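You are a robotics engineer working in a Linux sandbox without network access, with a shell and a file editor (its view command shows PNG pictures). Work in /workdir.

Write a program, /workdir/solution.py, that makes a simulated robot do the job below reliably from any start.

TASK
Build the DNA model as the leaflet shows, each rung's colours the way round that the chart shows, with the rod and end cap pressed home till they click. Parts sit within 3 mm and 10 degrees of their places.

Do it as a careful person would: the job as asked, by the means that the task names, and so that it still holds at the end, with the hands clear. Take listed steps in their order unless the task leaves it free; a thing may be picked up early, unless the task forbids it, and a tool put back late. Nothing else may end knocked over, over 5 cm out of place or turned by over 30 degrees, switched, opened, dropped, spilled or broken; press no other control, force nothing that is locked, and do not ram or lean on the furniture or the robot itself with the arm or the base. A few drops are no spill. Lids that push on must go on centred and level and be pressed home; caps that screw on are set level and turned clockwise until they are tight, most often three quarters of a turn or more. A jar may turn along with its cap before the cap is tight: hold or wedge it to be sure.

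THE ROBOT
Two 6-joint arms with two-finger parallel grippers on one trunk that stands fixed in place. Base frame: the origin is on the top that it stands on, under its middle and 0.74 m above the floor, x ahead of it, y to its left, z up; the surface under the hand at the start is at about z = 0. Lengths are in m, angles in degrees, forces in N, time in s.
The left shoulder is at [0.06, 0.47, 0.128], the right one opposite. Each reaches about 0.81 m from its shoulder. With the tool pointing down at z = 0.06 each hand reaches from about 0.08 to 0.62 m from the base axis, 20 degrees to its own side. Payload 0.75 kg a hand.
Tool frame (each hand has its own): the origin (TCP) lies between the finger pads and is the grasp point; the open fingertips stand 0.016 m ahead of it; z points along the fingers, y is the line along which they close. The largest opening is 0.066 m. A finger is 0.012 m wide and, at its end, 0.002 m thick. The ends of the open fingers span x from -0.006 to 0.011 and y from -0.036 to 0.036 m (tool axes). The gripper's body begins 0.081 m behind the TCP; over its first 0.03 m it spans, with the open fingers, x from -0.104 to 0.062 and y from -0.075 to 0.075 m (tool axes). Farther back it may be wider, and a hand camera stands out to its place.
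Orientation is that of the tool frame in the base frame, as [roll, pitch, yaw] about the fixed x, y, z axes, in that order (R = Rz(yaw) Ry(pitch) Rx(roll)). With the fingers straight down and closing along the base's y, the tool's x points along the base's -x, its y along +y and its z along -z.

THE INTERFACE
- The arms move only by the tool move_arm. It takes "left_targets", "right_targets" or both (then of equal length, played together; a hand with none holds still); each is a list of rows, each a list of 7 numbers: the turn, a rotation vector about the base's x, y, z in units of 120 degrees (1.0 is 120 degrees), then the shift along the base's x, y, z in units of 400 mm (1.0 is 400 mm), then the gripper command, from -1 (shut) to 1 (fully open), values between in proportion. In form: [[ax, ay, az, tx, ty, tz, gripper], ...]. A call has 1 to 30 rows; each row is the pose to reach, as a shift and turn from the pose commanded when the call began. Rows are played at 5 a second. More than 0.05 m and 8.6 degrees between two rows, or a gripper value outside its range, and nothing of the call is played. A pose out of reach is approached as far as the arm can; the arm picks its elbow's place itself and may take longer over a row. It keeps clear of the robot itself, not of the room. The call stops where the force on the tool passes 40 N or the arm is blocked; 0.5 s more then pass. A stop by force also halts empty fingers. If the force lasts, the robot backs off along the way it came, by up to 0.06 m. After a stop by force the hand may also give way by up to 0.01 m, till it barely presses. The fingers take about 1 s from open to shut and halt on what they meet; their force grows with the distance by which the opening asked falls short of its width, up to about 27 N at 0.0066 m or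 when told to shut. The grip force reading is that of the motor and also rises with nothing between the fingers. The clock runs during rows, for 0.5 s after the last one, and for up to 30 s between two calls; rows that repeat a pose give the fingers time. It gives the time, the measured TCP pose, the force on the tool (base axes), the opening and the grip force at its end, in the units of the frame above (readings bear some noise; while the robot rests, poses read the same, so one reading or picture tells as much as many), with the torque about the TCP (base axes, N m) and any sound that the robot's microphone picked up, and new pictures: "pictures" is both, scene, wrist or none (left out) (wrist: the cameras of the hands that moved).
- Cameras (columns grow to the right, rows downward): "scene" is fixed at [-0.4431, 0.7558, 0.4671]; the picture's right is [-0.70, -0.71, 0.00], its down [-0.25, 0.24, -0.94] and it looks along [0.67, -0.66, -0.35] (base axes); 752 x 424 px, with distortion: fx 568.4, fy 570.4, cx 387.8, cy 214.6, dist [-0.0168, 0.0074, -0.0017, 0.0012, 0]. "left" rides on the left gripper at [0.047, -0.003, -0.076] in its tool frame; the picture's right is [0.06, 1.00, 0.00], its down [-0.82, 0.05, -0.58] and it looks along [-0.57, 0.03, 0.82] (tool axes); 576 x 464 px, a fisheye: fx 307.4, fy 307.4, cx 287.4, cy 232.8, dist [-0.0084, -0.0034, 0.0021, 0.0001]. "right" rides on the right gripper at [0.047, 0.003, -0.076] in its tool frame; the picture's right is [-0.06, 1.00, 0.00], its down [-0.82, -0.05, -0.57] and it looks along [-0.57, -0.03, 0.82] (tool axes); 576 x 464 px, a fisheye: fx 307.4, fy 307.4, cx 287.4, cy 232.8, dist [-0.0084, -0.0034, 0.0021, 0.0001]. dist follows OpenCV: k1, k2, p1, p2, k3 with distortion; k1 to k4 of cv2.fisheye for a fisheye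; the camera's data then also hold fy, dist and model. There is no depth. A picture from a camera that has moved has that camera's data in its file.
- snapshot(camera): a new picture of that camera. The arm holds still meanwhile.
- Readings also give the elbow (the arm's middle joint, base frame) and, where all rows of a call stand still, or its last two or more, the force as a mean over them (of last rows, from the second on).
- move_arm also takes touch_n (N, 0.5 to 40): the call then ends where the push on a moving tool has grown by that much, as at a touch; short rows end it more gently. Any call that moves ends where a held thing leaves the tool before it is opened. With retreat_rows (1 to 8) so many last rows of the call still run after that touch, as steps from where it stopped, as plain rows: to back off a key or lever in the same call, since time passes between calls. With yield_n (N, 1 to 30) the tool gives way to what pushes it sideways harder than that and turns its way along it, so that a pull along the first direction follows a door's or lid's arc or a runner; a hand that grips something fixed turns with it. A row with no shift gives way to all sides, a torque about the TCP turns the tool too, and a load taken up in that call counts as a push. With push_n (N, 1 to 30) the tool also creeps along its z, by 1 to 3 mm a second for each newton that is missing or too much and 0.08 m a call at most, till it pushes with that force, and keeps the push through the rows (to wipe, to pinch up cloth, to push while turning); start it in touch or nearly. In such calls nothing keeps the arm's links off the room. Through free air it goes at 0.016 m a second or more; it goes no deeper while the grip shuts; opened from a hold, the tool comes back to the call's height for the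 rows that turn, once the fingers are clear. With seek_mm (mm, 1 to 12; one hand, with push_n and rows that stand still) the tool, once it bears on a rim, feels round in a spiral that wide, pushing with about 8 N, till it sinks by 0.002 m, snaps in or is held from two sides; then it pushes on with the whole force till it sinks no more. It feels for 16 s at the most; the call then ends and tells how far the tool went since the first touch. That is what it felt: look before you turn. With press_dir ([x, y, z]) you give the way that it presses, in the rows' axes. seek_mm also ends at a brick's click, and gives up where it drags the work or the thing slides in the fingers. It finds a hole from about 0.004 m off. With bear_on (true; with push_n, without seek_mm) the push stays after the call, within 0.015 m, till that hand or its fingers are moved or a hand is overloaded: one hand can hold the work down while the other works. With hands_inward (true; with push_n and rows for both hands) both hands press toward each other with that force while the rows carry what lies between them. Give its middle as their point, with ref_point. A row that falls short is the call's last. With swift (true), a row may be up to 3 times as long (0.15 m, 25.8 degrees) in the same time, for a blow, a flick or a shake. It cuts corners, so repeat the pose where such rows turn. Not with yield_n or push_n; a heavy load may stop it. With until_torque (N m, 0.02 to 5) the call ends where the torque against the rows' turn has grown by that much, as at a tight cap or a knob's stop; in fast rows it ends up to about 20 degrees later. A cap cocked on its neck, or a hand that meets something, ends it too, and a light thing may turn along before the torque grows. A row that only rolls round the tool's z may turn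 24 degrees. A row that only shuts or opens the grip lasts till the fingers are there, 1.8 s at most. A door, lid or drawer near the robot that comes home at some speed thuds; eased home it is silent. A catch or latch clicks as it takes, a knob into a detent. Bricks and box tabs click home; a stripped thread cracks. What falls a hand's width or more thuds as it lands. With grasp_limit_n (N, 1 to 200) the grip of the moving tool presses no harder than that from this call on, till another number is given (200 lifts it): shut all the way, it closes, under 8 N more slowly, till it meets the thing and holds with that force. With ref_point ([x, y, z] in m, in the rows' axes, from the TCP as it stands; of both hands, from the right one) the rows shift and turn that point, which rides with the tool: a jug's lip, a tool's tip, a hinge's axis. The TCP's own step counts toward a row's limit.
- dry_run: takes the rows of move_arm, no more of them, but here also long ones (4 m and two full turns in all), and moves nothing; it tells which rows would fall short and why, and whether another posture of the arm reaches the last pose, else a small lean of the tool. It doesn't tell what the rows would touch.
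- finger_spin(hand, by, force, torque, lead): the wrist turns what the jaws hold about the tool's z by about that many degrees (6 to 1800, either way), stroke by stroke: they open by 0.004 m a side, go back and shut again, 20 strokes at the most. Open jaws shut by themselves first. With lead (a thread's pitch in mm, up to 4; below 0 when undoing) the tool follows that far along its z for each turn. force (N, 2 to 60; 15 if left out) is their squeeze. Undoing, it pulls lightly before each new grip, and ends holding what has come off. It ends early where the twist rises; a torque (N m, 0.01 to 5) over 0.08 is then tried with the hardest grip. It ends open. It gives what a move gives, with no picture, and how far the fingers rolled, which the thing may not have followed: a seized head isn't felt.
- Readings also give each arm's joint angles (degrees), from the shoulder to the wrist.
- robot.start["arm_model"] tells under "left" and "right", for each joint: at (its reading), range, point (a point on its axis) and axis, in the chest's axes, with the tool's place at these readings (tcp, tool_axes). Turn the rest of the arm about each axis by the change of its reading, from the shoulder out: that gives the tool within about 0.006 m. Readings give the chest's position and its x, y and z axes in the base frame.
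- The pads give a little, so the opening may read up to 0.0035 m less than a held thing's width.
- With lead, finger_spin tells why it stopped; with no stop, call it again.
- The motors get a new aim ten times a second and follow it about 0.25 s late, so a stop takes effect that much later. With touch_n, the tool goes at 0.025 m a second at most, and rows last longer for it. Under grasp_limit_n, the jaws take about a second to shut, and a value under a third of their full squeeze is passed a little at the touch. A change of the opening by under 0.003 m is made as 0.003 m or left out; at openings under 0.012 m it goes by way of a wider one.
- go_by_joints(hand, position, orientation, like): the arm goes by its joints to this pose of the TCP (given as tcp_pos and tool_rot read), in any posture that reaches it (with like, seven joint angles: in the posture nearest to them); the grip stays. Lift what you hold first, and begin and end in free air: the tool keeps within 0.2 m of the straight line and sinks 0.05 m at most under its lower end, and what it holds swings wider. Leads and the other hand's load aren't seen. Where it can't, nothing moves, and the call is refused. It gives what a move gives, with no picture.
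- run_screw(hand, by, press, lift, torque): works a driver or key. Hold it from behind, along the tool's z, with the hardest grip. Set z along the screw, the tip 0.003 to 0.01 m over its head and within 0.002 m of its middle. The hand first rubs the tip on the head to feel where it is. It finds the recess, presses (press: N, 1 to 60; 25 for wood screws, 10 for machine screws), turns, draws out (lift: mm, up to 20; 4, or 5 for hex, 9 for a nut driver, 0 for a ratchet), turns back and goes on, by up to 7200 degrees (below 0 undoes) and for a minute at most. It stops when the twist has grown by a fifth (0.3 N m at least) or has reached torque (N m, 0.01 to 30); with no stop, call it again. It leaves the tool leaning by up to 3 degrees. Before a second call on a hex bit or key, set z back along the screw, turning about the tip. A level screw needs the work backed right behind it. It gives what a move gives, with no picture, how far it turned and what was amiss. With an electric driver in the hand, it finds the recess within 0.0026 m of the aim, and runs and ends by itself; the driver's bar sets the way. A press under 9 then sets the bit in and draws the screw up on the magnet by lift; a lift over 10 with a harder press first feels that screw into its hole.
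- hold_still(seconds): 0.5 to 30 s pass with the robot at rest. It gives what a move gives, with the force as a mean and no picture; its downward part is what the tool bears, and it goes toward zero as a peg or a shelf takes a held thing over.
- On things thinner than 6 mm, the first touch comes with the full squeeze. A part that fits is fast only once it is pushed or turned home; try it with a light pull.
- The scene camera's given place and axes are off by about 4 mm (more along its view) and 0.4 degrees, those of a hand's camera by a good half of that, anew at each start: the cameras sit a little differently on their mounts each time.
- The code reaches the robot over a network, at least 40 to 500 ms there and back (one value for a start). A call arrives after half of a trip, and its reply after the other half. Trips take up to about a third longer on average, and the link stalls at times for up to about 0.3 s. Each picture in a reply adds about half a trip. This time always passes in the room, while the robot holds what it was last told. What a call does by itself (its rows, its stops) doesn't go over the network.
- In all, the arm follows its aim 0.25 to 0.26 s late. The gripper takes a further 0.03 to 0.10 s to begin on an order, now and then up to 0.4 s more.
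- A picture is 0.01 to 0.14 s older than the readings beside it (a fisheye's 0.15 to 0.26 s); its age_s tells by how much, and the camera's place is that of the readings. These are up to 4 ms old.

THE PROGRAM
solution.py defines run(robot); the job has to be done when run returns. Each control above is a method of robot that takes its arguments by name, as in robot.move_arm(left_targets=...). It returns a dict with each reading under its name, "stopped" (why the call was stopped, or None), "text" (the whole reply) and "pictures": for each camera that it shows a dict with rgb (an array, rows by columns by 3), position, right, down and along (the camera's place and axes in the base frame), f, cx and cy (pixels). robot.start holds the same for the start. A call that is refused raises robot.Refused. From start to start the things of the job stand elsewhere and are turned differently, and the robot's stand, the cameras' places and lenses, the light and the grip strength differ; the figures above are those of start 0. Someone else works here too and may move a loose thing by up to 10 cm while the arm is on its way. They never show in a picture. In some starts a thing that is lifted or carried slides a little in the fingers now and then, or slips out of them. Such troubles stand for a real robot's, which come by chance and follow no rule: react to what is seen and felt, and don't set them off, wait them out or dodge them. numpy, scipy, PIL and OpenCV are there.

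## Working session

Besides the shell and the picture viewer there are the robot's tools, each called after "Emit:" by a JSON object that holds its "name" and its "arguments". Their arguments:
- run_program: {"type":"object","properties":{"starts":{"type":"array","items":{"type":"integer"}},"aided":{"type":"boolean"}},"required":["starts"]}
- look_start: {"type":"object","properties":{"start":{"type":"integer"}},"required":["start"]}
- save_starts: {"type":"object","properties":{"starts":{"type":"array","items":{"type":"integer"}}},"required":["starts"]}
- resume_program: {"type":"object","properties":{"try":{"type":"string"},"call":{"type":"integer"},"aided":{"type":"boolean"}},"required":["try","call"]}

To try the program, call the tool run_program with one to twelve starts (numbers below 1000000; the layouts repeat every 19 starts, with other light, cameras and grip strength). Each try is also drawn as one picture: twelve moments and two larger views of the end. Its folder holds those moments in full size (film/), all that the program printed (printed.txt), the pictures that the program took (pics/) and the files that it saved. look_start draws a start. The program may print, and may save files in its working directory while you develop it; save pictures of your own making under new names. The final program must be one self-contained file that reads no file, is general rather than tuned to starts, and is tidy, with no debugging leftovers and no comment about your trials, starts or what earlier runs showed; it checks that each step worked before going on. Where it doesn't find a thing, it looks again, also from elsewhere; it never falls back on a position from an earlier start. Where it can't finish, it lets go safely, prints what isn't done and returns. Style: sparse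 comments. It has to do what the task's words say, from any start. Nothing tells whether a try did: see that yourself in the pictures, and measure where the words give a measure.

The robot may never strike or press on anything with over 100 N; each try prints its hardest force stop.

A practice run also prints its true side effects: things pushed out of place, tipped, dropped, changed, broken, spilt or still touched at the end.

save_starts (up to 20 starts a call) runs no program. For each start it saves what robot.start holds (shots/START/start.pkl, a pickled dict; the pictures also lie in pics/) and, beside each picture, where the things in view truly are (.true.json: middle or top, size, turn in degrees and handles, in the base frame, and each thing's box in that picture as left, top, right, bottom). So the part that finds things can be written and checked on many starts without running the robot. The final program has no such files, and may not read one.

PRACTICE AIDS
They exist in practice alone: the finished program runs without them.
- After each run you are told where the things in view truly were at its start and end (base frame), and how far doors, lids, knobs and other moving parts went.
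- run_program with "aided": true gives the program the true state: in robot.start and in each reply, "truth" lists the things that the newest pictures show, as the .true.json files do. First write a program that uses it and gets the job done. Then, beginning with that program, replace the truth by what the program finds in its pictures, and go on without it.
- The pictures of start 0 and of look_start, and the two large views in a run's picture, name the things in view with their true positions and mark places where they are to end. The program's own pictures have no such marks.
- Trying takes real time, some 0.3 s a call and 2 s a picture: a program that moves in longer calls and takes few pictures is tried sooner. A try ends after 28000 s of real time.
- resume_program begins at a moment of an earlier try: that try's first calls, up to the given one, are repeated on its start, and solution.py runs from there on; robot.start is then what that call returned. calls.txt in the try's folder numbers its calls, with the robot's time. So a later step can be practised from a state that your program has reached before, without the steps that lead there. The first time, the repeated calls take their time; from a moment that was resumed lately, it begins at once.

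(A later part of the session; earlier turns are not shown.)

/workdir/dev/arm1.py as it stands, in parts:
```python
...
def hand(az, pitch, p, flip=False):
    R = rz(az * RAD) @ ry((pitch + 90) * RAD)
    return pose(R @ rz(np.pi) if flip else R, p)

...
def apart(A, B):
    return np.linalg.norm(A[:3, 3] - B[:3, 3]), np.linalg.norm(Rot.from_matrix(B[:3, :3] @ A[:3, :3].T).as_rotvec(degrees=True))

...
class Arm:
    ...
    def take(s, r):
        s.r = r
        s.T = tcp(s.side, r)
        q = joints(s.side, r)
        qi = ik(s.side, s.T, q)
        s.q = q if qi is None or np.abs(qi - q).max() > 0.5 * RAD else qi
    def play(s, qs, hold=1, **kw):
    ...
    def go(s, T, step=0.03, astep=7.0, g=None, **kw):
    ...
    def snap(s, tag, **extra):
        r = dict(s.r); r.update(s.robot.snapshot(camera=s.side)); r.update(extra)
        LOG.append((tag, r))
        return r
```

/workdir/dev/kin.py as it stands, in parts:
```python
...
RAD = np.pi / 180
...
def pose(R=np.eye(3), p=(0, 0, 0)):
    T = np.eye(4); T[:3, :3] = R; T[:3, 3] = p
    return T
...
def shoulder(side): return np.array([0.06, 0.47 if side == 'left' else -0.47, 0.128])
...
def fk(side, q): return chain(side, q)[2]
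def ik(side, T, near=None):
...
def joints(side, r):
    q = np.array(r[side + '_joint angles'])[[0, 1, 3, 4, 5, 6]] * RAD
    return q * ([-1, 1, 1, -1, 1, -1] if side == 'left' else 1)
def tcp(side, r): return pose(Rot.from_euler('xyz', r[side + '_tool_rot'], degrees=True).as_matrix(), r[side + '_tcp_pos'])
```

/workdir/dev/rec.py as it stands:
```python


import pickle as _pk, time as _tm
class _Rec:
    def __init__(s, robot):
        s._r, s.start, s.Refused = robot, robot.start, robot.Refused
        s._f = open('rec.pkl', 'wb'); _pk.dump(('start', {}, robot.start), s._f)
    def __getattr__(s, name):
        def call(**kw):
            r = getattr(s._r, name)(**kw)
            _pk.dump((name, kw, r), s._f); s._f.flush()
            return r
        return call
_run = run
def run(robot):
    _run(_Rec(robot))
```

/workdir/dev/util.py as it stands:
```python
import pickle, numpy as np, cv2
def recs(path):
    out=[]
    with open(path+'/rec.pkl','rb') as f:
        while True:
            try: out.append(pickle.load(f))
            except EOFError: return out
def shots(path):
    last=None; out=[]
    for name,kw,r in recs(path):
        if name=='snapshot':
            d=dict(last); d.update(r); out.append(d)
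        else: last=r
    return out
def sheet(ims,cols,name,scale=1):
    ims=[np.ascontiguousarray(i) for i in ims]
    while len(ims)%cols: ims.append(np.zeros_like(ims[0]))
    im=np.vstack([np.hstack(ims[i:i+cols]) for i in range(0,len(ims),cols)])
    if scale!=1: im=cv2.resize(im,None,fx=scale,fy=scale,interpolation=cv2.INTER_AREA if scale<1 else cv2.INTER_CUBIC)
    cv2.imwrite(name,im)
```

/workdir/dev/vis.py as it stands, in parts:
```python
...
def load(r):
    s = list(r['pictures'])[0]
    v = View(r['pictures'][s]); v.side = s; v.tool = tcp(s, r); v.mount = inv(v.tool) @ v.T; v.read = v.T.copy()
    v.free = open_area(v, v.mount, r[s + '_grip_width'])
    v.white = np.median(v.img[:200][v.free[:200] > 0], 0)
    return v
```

View /tmp/a.png

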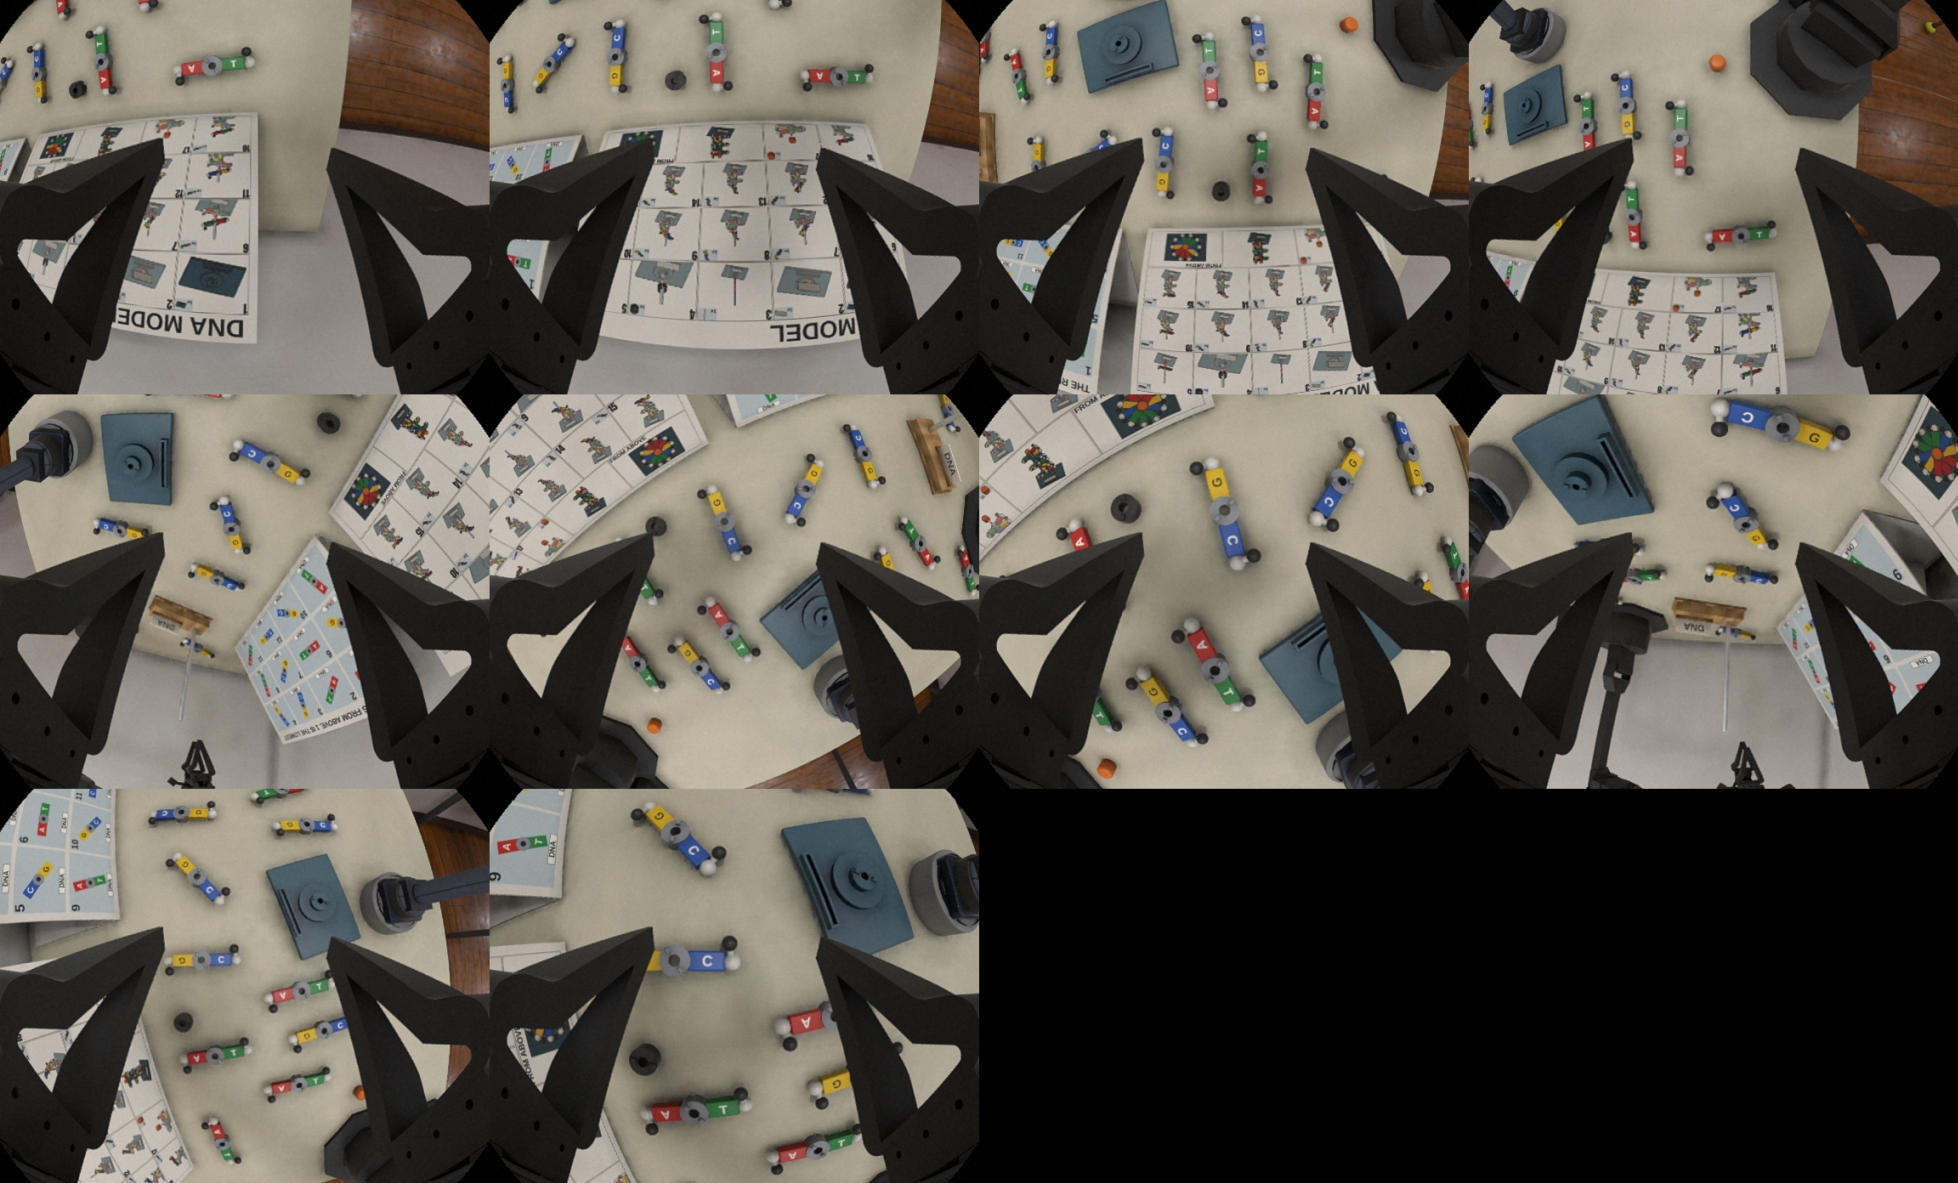

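View /tmp/b.png

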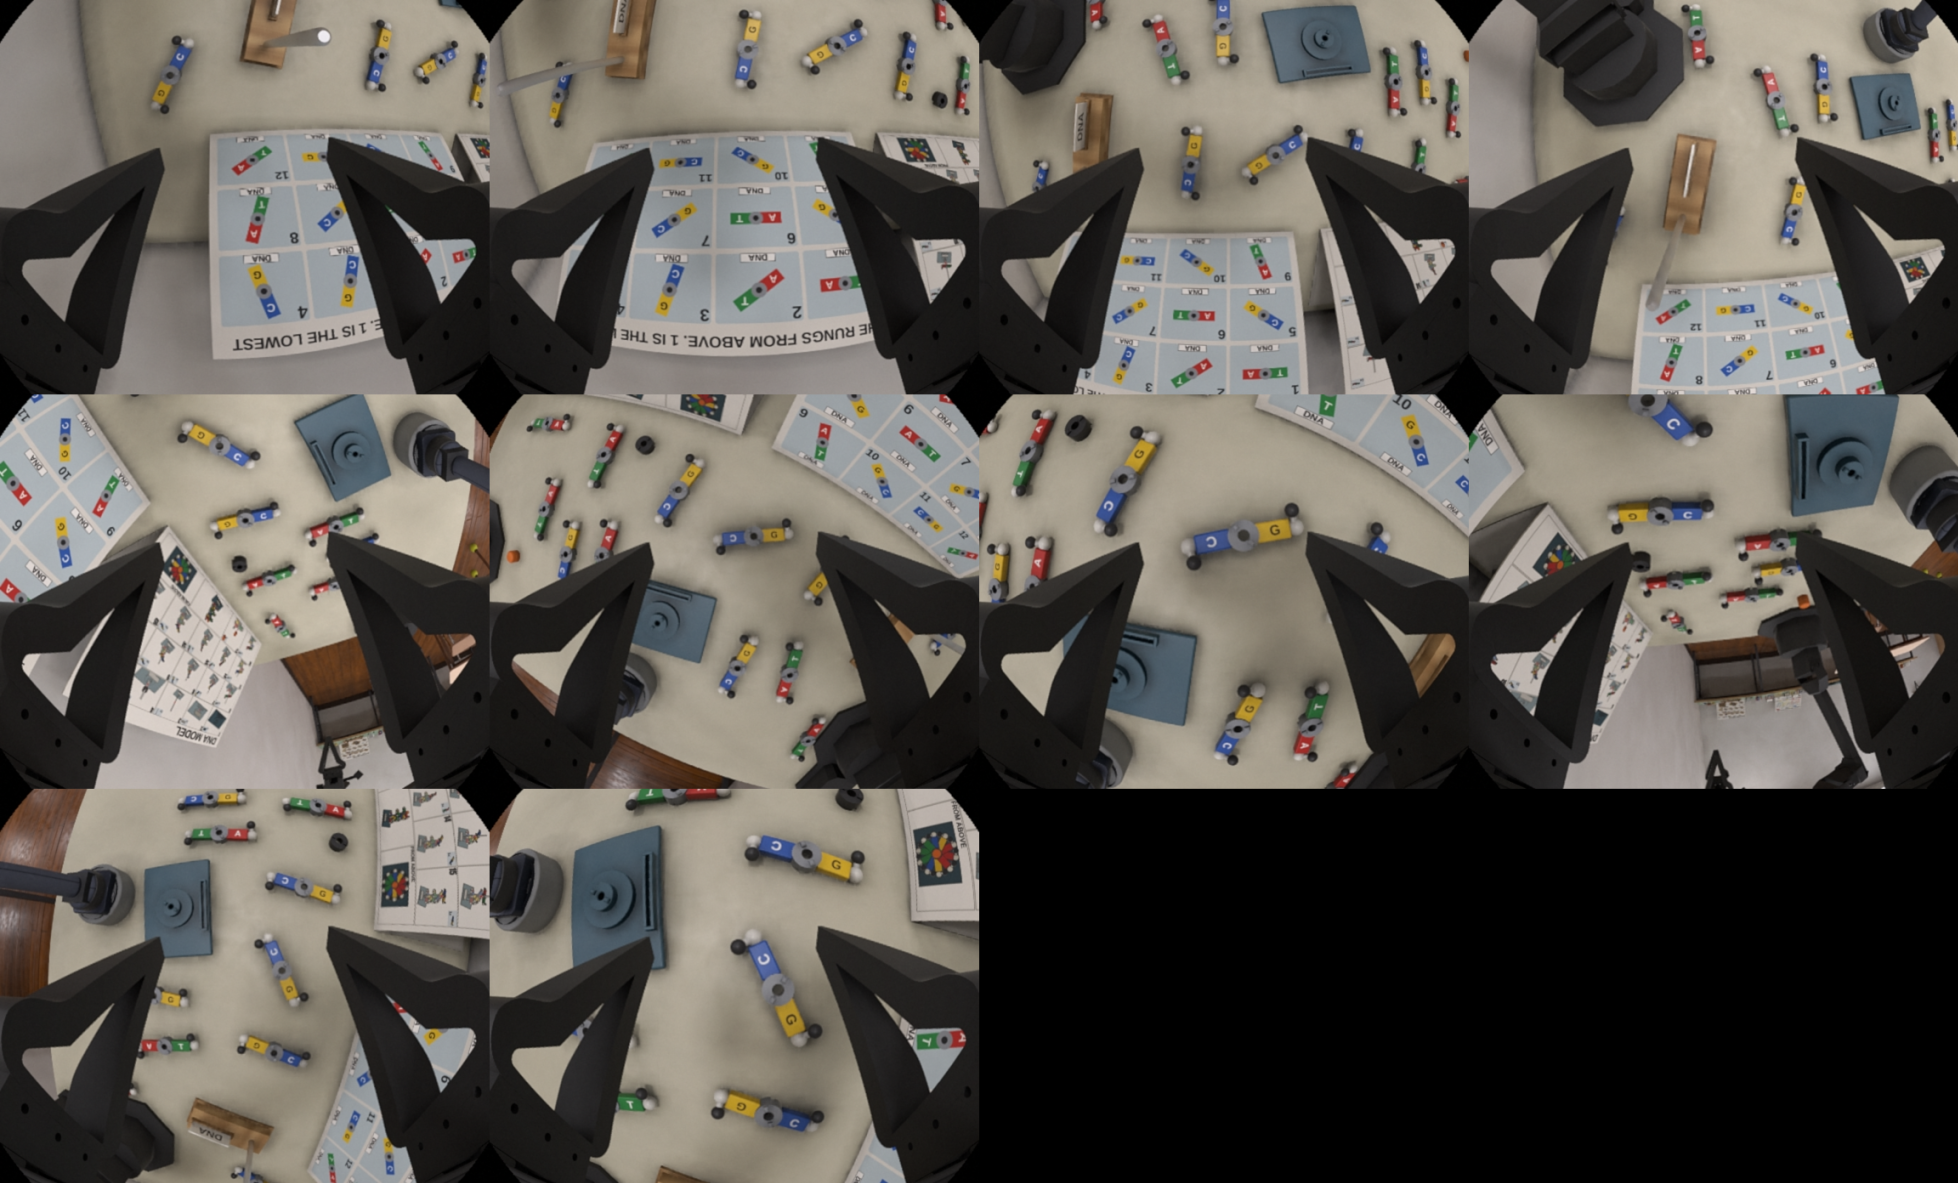

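```bash
cd /workdir/dev; cat > /tmp/lag.py <<'E'
import sys; sys.path.insert(0,'/workdir/dev')
from util import *; from kin import *
np.set_printoptions(precision=2,suppress=True,linewidth=200)
for st in (0,15):
    R=recs('/workdir/runs/006_start%d'%st); r0=R[0][2]
    print(r0['chest position'],r0['chest axes'])
    C={s:tcp(s,r0) for s in('left','right')}; Q={s:ik(s,C[s]) for s in C}
    for name,kw,r in R[1:]:
        if name!='move_arm': continue
        s='left' if 'left_targets' in kw else 'right'
        row=np.array(kw[s+'_targets'][-1])
        C[s]=pose(Rot.from_rotvec(row[:3]*120,degrees=True).as_matrix()@C[s][:3,:3],C[s][:3,3]+row[3:6]*.4)
        q=ik(s,tcp(s,r),joints(s,r)); qc=ik(s,C[s],q)
        if q is None or qc is None: print('none'); continue
        if s=='left' or st==0: print(s[0],np.round(q/RAD).astype(int),'dir',np.sign(np.round((q-Q[s])/RAD,1)).astype(int),'lag',(qc-q)/RAD, [k for k in r if 'reach' in k], r['stopped'])
        Q[s]=q
ims=[];
for i in range(19):
    p=pickle.load(open('/workdir/shots/%d/start.pkl'%i,'rb'))
    if i<3: print(p['chest position'],p['chest axes'])
    ims.append(p['pictures']['left']['rgb'][:,:,::-1])
sheet(ims,7,'/tmp/a.png',.45)
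E
python /tmp/lag.py
```

```text
[0.0, 0.0, 0.1279] [[1.0, -0.0002, 0.0], [0.0002, 1.0, 0.0], [0.0, 0.0, 1.0]]
l [  0 -20  97   0 105   0] dir [ 0 -1  1  0 -1  0] lag [ 0.02 -0.61  0.57 -0.   -0.33  0.02] [] None
r [ 49  -5  82   0 104  49] dir [ 0 -1  1  0 -1  0] lag [-0.02 -0.67  0.58  0.05 -0.34 -0.  ] [] None
l [-10  -9  87   0 102  -9] dir [-1  1 -1  1 -1 -1] lag [-0.22  0.5  -1.02 -0.07  0.13 -0.29] [] None
r [  8  -9  86   1 103   8] dir [-1 -1  1  1 -1 -1] lag [ 0.81 -0.88  0.57 -0.59 -0.32  0.71] [] None
l [-10  -9  86   0 103  -9] dir [ 0  1 -1 -1  1 -1] lag [ 0.35  0.53 -1.09 -0.08  0.28 -0.32] [] None
l [-40   9  65   1 107 -39] dir [-1  1 -1  1  1 -1] lag [-0.12  0.07 -0.48 -0.53 -0.17 -0.7 ] [] None
l [-57   9  65  -8 111 -60] dir [-1  1 -1 -1  1 -1] lag [ 0.16 -0.32  0.48 -1.12 -0.19 -0.46] [] None
l [-32 -16  95 -12 118 -37] dir [ 1 -1  1 -1  1  1] lag [ 0.62 -0.86  1.32 -0.53 -0.33  0.73] [] None
l [-58   6  71  -3  89  12] dir [-1  1 -1  1 -1  1] lag [-0.    0.03 -0.86 -0.04 -0.    0.71] [] None
l [-71   6  76  19  78 139] dir [-1  1  1  1 -1  1] lag [-0.45 -1.6   1.5   0.92 -1.72 -0.45] [] None
l [-72   7  98  26  57 123] dir [-1  1  1  1 -1 -1] lag [-0.73 -0.08  0.6   1.55 -1.31 -1.81] [] None
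l [-56   6 100 -20  52  42] dir [ 1 -1  1 -1 -1 -1] lag [ 0.04 -0.92 -0.57  0.51  0.38 -0.88] [] None
l [ -54    8   71  -20   82 -135] dir [ 1  1 -1 -1  1 -1] lag [ 0.73 -0.86  0.51 -1.21 -1.39  0.61] [] None
l [ -54    8  100  -27   53 -121] dir [ 1  1  1 -1 -1  1] lag [ 0.51 -0.46  0.6  -1.23 -1.16  1.21] [] None
l [-60  19  50  -1 112 -60] dir [-1  1 -1  1  1  1] lag [ 0.03 -0.33 -0.49 -0.49 -0.12  0.64] [] None
l [-11 -20  96  -1 104 -11] dir [ 1 -1  1  1 -1  1] lag [ 0.21 -0.58  0.4  -0.24  0.08  0.1 ] [] None
r [  9  -9  86   0 103   9] dir [ 1 -1  1 -1 -1  1] lag [ 1.36 -0.86  0.42 -1.04 -0.3   1.06] [] None
r [ 41   9  64  -1 107  40] dir [ 1  1 -1 -1  1  1] lag [ 0.41 -0.04  0.12 -0.42 -0.51  0.53] [] None
r [ 58  10  65   8 111  60] dir [1 1 1 1 1 1] lag [ 0.29 -0.65 -0.08  0.43  0.17  0.43] [] None
r [ 32 -17  95  13 118  36] dir [-1 -1  1  1  1 -1] lag [ 0.02 -0.12  0.5  -0.11 -0.14 -0.39] [] None
r [ 57   6  71   4  89 -13] dir [ 1  1 -1 -1 -1 -1] lag [ 0.85  0.11 -0.75 -0.95 -0.59  0.36] [] None
r [  71    6   74  -19   79 -139] dir [ 1  1  1 -1 -1 -1] lag [ 0.09 -1.52  2.61  0.09 -3.01 -0.  ] [] None
r [  72    7   99  -26   56 -122] dir [ 1  1  1 -1 -1  1] lag [ 0.01 -0.53  0.93 -0.46 -2.11  0.51] [] None
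r [ 56   6 100  20  52 -43] dir [-1 -1  1  1 -1  1] lag [ 0.34 -1.01  0.07 -1.28 -1.46  1.56] [] None
r [ 54   9  70  21  83 135] dir [-1  1 -1  1  1  1] lag [-0.76 -0.64  0.23  1.52 -0.97 -0.73] [] None
r [ 54   9 100  26  53 122] dir [-1  1  1  1 -1 -1] lag [-0.75 -1.41  0.99  2.4  -0.76 -2.59] [] None
r [ 60  19  49   2 113  60] dir [ 1  1 -1 -1  1 -1] lag [ 0.23 -0.06 -0.68  0.11  0.29 -0.46] [] None
r [ 11 -20  96   1 104  11] dir [-1 -1  1 -1 -1 -1] lag [ 0.33 -0.37  0.4  -0.78 -0.41  0.26] [] None
[0.0, 0.0003, 0.128] [[1.0, -0.0002, 0.0], [0.0002, 1.0, 0.0], [0.0, 0.0, 1.0]]
l [-52  24  41   0 116 -52] dir [-1  1 -1  1  1  0] lag [ 0.1  -0.01  0.66 -0.17 -0.45  0.03] [] None
l [ -9  -9  86  -1 103  -9] dir [ 1 -1  1 -1 -1  1] lag [-0.22 -0.6   1.32  0.67 -0.93  0.04] [] None
l [ -9  -9  86   0 103  -9] dir [-1 -1  1  1 -1 -1] lag [-0.65 -0.71  1.53  0.75 -0.92 -0.21] [] None
l [-40   8  66   0 106 -40] dir [-1  1 -1  1  1 -1] lag [-0.31  0.31 -0.18  0.23 -0.03 -0.28] [] None
l [-58   9  64  -8 112 -61] dir [-1  1 -1 -1  1 -1] lag [ 0.45 -0.13  1.07 -0.4  -0.6   0.47] [] None
l [-31 -16  95 -12 118 -35] dir [ 1 -1  1 -1  1  1] lag [-0.31 -0.29  1.93  0.32 -0.9   0.56] [] None
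l [-58   6  72  -4  89  12] dir [-1  1 -1  1 -1  1] lag [-0.67  0.22 -0.59  1.36 -0.91 -0.22] [] None
l [-70   6  74  18  79 140] dir [-1  1  1  1 -1  1] lag [ 0.03 -1.58  3.51 -0.18 -3.86  0.19] [] None
l [-72   8  98  26  56 123] dir [-1  1  1  1 -1 -1] lag [-0.26 -0.39  1.87  1.13 -3.1  -1.73] [] None
l [-56   6 101 -20  52  43] dir [ 1 -1  1 -1 -1 -1] lag [-0.58 -0.61  0.1   1.65 -1.51 -1.9 ] [] None
l [ -54    7   72  -21   81 -134] dir [ 1  1 -1 -1  1 -1] lag [ 0.99 -0.24  1.11 -2.04 -1.84  1.34] [] None
l [ -54    9  100  -27   53 -122] dir [ 1  1  1 -1 -1  1] lag [ 0.83  0.58  0.73 -2.87 -1.04  3.25] [] None
l [-60  20  49  -1 112 -60] dir [-1  1 -1  1  1  1] lag [-0.12 -0.17  0.55 -0.31 -0.38  0.35] [] None
l [-11 -19  96  -1 104 -11] dir [ 1 -1  1  1 -1  1] lag [-0.73 -0.67  1.32  0.9  -0.7  -0.52] [] None
[0.0, 0.0, 0.1279] [[1.0, -0.0002, 0.0], [0.0002, 1.0, 0.0], [0.0, 0.0, 1.0]]
[-0.0, 0.0, 0.128] [[1.0, -0.0002, 0.0], [0.0002, 1.0, 0.0], [0.0, 0.0, 1.0]]
[-0.0, 0.0, 0.1279] [[1.0, -0.0002, 0.0], [0.0002, 1.0, 0.0], [0.0, 0.0, 1.0]]
```

View /tmp/a.png

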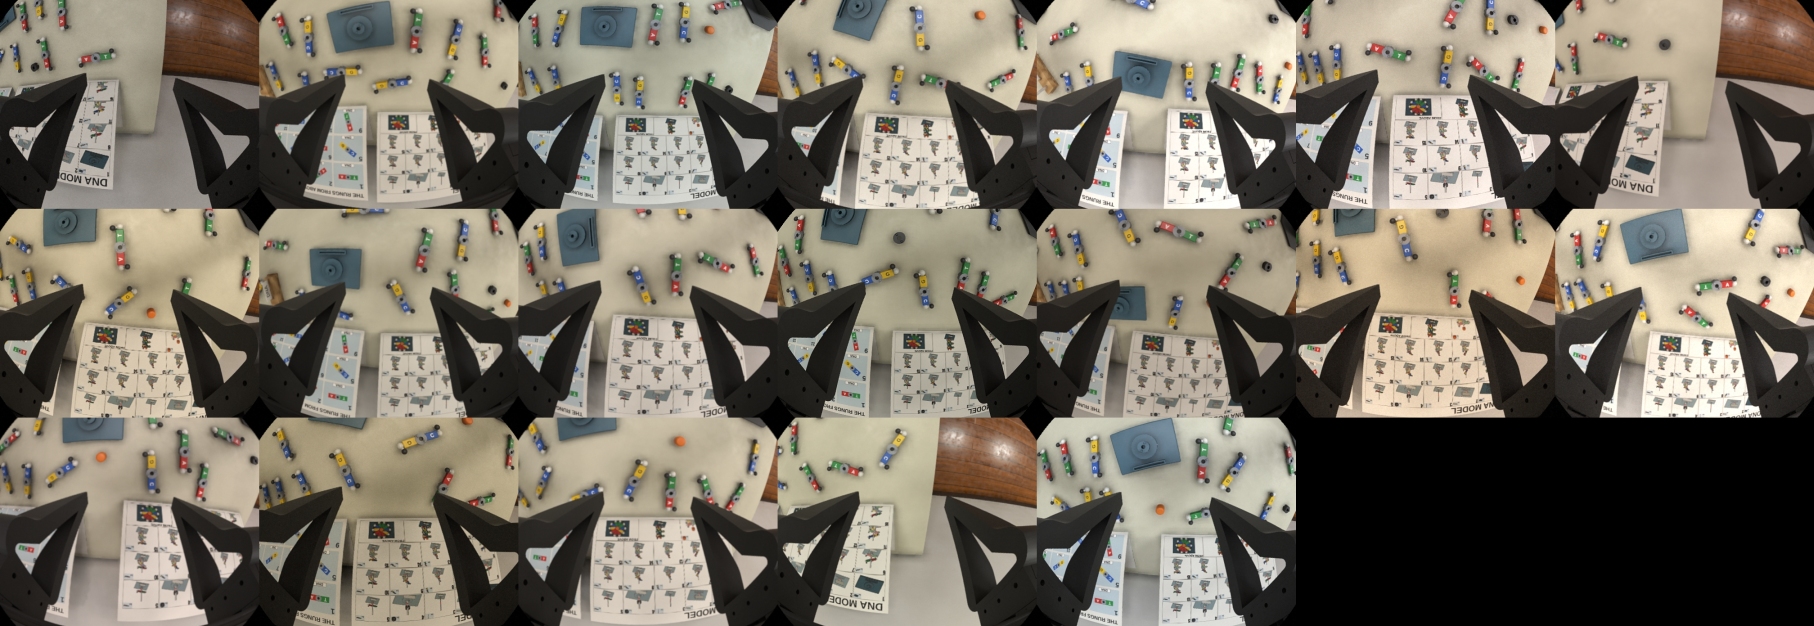

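```bash
cd /workdir/dev; cat > /tmp/lag.py <<'E'
import sys; sys.path.insert(0,'/workdir/dev')
from util import *; from kin import *
from scipy.optimize import least_squares
np.set_printoptions(precision=2,suppress=True,linewidth=200)
for st in (0,3,4,15):
  R=recs('/workdir/runs/006_start%d'%st); r0=R[0][2]
  for s in ('left','right'):
    D=[]; C=tcp(s,r0); C0=C.copy(); Q=ik(s,C); qc=Q; dr=np.zeros(6)
    for name,kw,r in R[1:]:
        if name!='move_arm' or s+'_targets' not in kw: continue
        rows=np.array(kw[s+'_targets']); Cb=C
        for row in rows:
            C=pose(Rot.from_rotvec(row[:3]*120,degrees=True).as_matrix()@Cb[:3,:3],Cb[:3,3]+row[3:6]*.4)
        if any('reach' in k for k in r): break
        q=ik(s,tcp(s,r),joints(s,r)); d=(q-Q)/RAD; Q=q
        D.append((C,q,np.sign(d)*(np.abs(d)>1.5)))
    def lag(x): return np.array([(ik(s,pose(C[:3,:3]@Rot.from_rotvec(x[3:6],degrees=True).as_matrix(),C[:3,3]+x[:3]/1000),q)-q)/RAD for C,q,d in D])
    dirs=np.array([d for _,_,d in D])
    f=lambda x:((lag(x)-dirs*x[6:12])*np.abs(dirs)).ravel()
    o=least_squares(f,np.zeros(12),loss='soft_l1',f_scale=.1)
    print(st,s,len(D),'e',o.x[:6],'slack',o.x[6:],'rms',np.sqrt((o.fun.reshape(-1,6)**2).sum(0)/np.abs(dirs).sum(0)), 'cmd0',C0[:3,3]*1000+o.x[:3],Rot.from_matrix(C0[:3,:3]@Rot.from_rotvec(o.x[3:6],degrees=True).as_matrix()).as_euler('xyz',degrees=True))
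    if st==0 and s=='left':
        for l,d,(C,q,_) in zip(lag(o.x),dirs,D): print(np.round(q/RAD).astype(int),d.astype(int),l)
E
python /tmp/lag.py
```

```text
0 left 14 e [-1.36  1.2   3.3  -0.13 -0.76  0.14] slack [ 0.28 -0.47  0.39  0.16  0.06  0.46] rms [0.13 0.96 0.34 0.16 0.21 0.27] cmd0 [298.24 472.2  308.8 ] [179.87  -0.24 179.76]
[  0 -20  97   0 105   0] [0 0 0 0 0 0] [ 0.21 -1.19  0.39  0.13 -0.34  0.38]
[-10  -9  87   0 102  -9] [-1  1 -1  0 -1 -1] [-0.21 -0.13 -1.    0.2   0.02 -0.08]
[-10  -9  86   0 103  -9] [0 0 0 0 0 0] [ 0.36 -0.1  -1.08  0.18  0.16 -0.1 ]
[-40   9  65   1 107 -39] [-1  1 -1  0  1 -1] [-0.42 -0.5  -0.36  0.09 -0.22 -0.68]
[-57   9  65  -8 111 -60] [-1  0  0 -1  1 -1] [-0.27 -0.7   0.24 -0.41  0.09 -0.58]
[-32 -16  95 -12 118 -37] [ 1 -1  1 -1  1  1] [ 0.32 -1.39  0.97 -0.1  -0.08  0.62]
[-58   6  71  -3  89  12] [-1  1 -1  1 -1  1] [-0.06 -0.76 -0.35 -0.06 -0.51  0.78]
[-71   6  76  19  78 139] [-1  0  1  1 -1  1] [-0.31 -1.47  0.44  0.18 -0.4   0.28]
[-72   7  98  26  57 123] [ 0  0  1  1 -1 -1] [-0.57 -0.37  0.05  0.38 -0.35 -0.56]
[-56   6 100 -20  52  42] [ 1  0  1 -1 -1 -1] [ 0.1  -1.73  0.08 -0.   -0.1  -0.41]
[ -54    8   71  -20   82 -135] [ 1  1 -1  0  1 -1] [ 0.47 -0.62 -0.71 -0.61  0.06  0.08]
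[ -54    8  100  -27   53 -121] [ 0  0  1 -1 -1  1] [ 0.26 -0.71 -0.   -0.09 -0.02  0.12]
[-60  19  50  -1 112 -60] [-1  1 -1  1  1  1] [-0.38 -0.71 -0.61  0.29  0.09  0.65]
[-11 -20  96  -1 104 -11] [ 1 -1  1  0 -1  1] [ 0.21 -1.17  0.25  0.04  0.1   0.29]
0 right 14 e [ 0.11 -0.6   5.1  -0.76 -0.66 -0.01] slack [0.27 0.22 0.17 0.09 0.15 0.34] rms [0.18 0.73 0.61 0.24 0.33 0.31] cmd0 [ 270.31 -229.7   315.4 ] [-179.96   -0.04 -179.89]
3 left 14 e [-1.61  1.64  9.63  1.05 -0.84 -0.01] slack [ 0.39 -0.53  0.4   0.16  0.22  0.43] rms [0.18 1.02 0.28 0.14 0.29 0.15] cmd0 [335.49 107.54 273.53] [-179.95    0.04  179.6 ]
3 right 14 e [-0.3  -1.61  7.85 -0.82 -0.65 -0.02] slack [ 0.35 -0.52  0.52  0.18  0.2   0.44] rms [0.09 1.17 0.34 0.14 0.14 0.17] cmd0 [ 304.1  -181.11  273.15] [ 179.98   -0.05 -179.78]
4 left 14 e [-1.73  1.64  9.31  0.88 -0.76 -0.  ] slack [ 0.35 -0.12  0.37  0.12  0.22  0.33] rms [0.12 0.76 0.39 0.11 0.22 0.24] cmd0 [337.67 101.14 273.21] [179.88   0.06 179.79]
4 right 14 e [-0.5   0.01  6.38 -0.85 -0.79 -0.06] slack [ 0.28 -0.16  0.33  0.16  0.15  0.31] rms [0.13 0.69 0.45 0.12 0.35 0.17] cmd0 [ 309.4  -169.19  271.28] [-179.95   -0.01 -179.64]
15 left 14 e [-0.4   1.19  9.03  0.94 -0.95 -0.1 ] slack [ 0.16 -0.13  0.16  0.07 -0.02  0.34] rms [0.21 0.87 0.62 0.15 0.18 0.23] cmd0 [332.3  119.59 272.73] [179.94   0.06 179.79]
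15 right 14 e [-1.31 -1.55  6.81 -0.66 -0.76 -0.04] slack [0.25 0.2  0.57 0.19 0.21 0.27] rms [0.19 0.93 0.54 0.24 0.41 0.31] cmd0 [ 295.39 -193.75  271.91] [-179.76   -0.04 -179.75]
```

```bash
cd /workdir/dev; cat > /tmp/cls.py <<'E'
import sys; sys.path.insert(0,'/workdir/dev')
from util import *; from vis import *
ims=[]
for st,k in ((0,2),(3,12),(4,6),(15,11),(15,3),(4,13)):
    v=load(shots('/workdir/runs/006_start%d'%st)[k])
    n=cv2.GaussianBlur(v.img,(0,0),.8)/v.white
    h,s,val=cv2.split(cv2.cvtColor(n.astype(np.float32),cv2.COLOR_RGB2HSV))
    out=np.full(v.img.shape,200,np.uint8)
    for m,c in (((val<.45)&(s<.4),(0,0,0)),((s>.3)&((h<12)|(h>335)),(0,0,255)),((s>.25)&(h>100)&(h<175),(0,200,0)),((s>.5)&(h>220)&(h<255),(255,0,0)),((s>.3)&(h>195)&(h<=220),(160,130,40)),
      ((s>.5)&(h>38)&(h<62),(0,255,255)),((s>.7)&(h>=12)&(h<32)&(val>.6),(0,128,255)),((s>.25)&(s<=.7)&(h>=12)&(h<38),(60,90,140))): out[m]=c
    out[v.free==0]=100
    ims+= [np.clip(n*190,0,255).astype(np.uint8)[:330,:,::-1],out[:330]]
    print(v.white)
sheet(ims,4,'/tmp/a.png',.85)
E
python /tmp/cls.py
```

```text
[158. 151. 134.]
[183. 175. 155.]
[215. 204. 182.]
[146. 141. 117.]
[162. 147. 118.]
[191. 177. 162.]
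```

View /tmp/a.png

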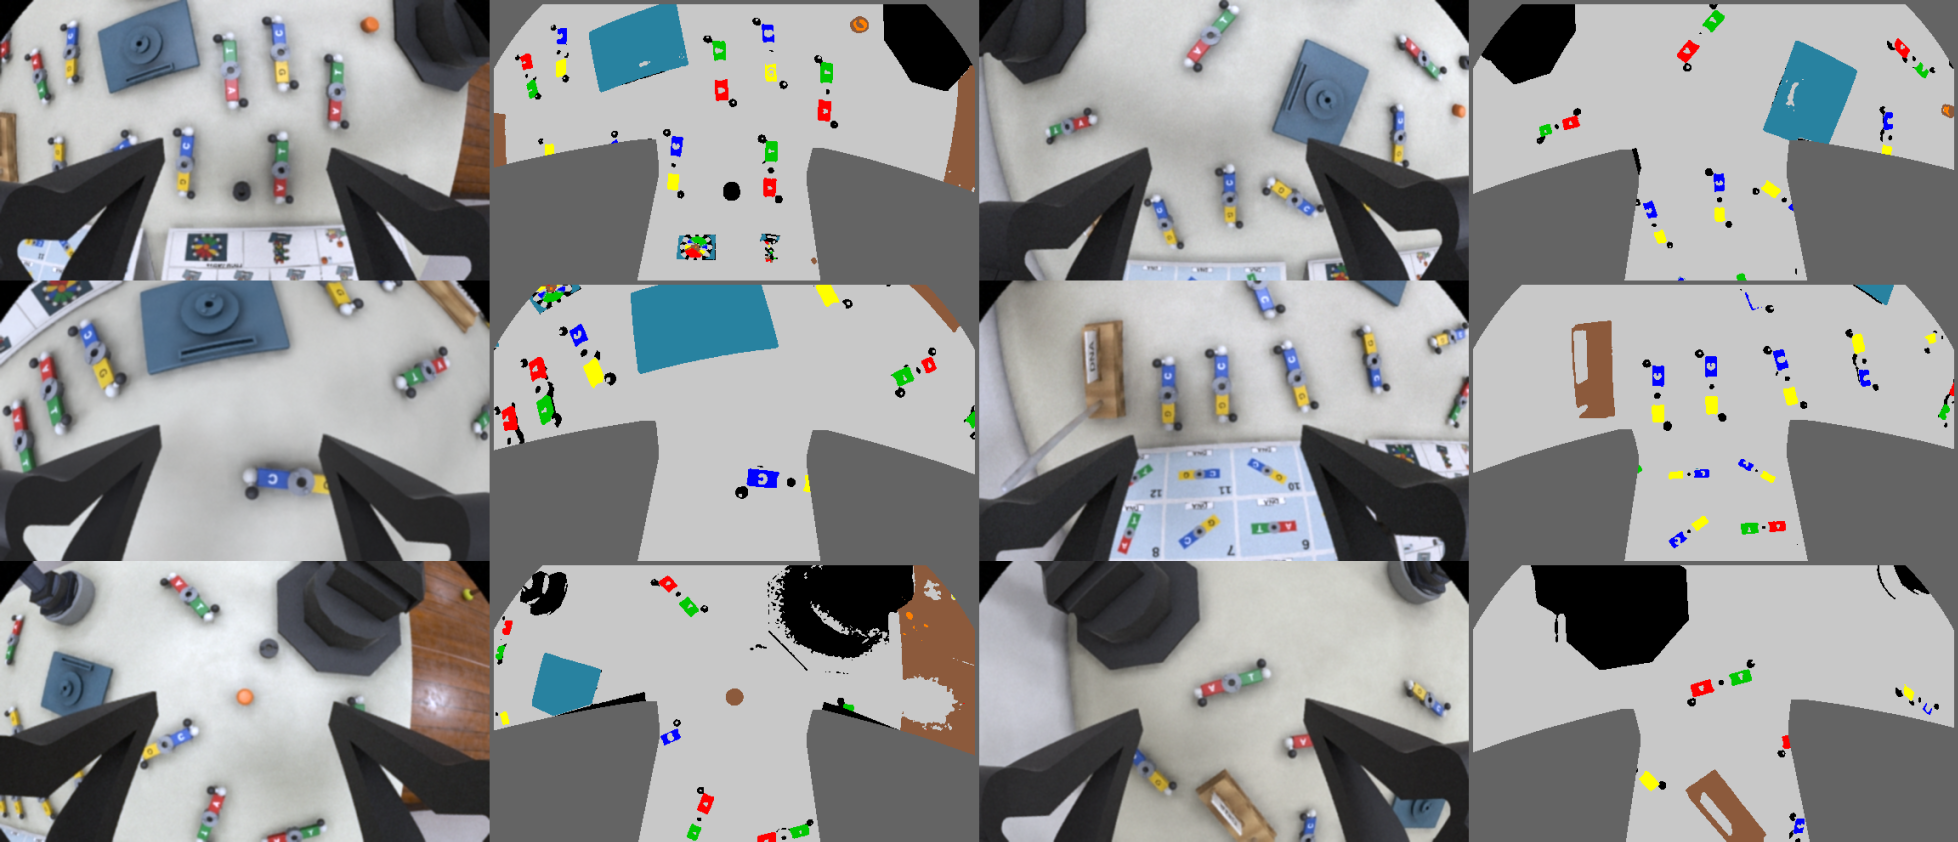

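```bash
cd /workdir; cat > dev/exp2.py <<'E'
def free(s, T, **kw):
    q1 = ik(s.side, T)
    f = np.linspace(0, 1, 41); Ts = [fk(s.side, s.q + (q1 - s.q) * k) for k in f]
    d = np.array([apart(a, b) for a, b in zip(Ts, Ts[1:])]).max(0) * 40
    n = int(np.ceil(max(d[0] / .04, d[1] / 7.5, np.abs(q1 - s.q).max() / RAD / 10, 1)))
    qs = [s.q + (q1 - s.q) * (k + 1) / n for k in range(n)]
    while qs:
        s.play(qs[:25], **kw); qs = qs[25:]
    if any('reach' in k for k in s.r): print('short', s.r['text'][-600:])

def run(robot):
    L, R = Arm(robot, 'left'), Arm(robot, 'right')
    for A, s in ((L, 1), (R, -1)):
        q = A.q.copy(); T = A.T.copy()
        T[:2, 3] = shoulder(A.side)[:2] + .8 * (T[:2, 3] - shoulder(A.side)[:2]); T[2, 3] = .32
        A.go(T)
    for A, s in ((L, 1), (R, -1)):
        free(A, hand(0, 90, [.3, .42 * s, .32]))
    for A, s in ((L, 1), (R, -1)):
        for x, y, z, az, p, flip in ((.4, .42, .32, 0, 90, 0), (.4, .2, .31, 0, 90, 0), (.26, .16, .31, 0, 95, 0), (.24, .42, .32, 0, 95, 0), (.17, .25, .31, -20, 100, 0),
                                     (.27, .07, .29, -70, 70, 0), (.3, .04, .29, -100, 50, 1), (.3, .04, .16, -100, 50, 1), (.27, .06, .16, -25, 55, 1), (.27, .06, .29, -25, 50, 1)):
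            free(A, hand(az * s, p, [x, y * s, z], flip)); A.snap('s')
        if s == 1 and HYST:
            q = A.q.copy(); C0 = fk(A.side, q)
            for d in [1] * 10 + [-1] * 16 + [1] * 16:
                q = q + d * np.array([.1, .15, .15, .08, .08, .1]) * RAD; C = fk(A.side, q)
                robot.move_arm(left_targets=[[*Rot.from_matrix(C[:3, :3] @ C0[:3, :3].T).as_rotvec(degrees=True) / 120, *(C[:3, 3] - C0[:3, 3]) / 0.4, 1]])
                C0 = C
            A.take(robot.hold_still(seconds=2))
        free(A, hand(0, 90, [.27, .12 * s, .3]))
        free(A, hand(0, 90, [.3, .42 * s, .32]))
HYST = True
E
cat dev/kin.py dev/arm1.py dev/exp2.py dev/rec.py > solution.py
```

```text
(no output)
```

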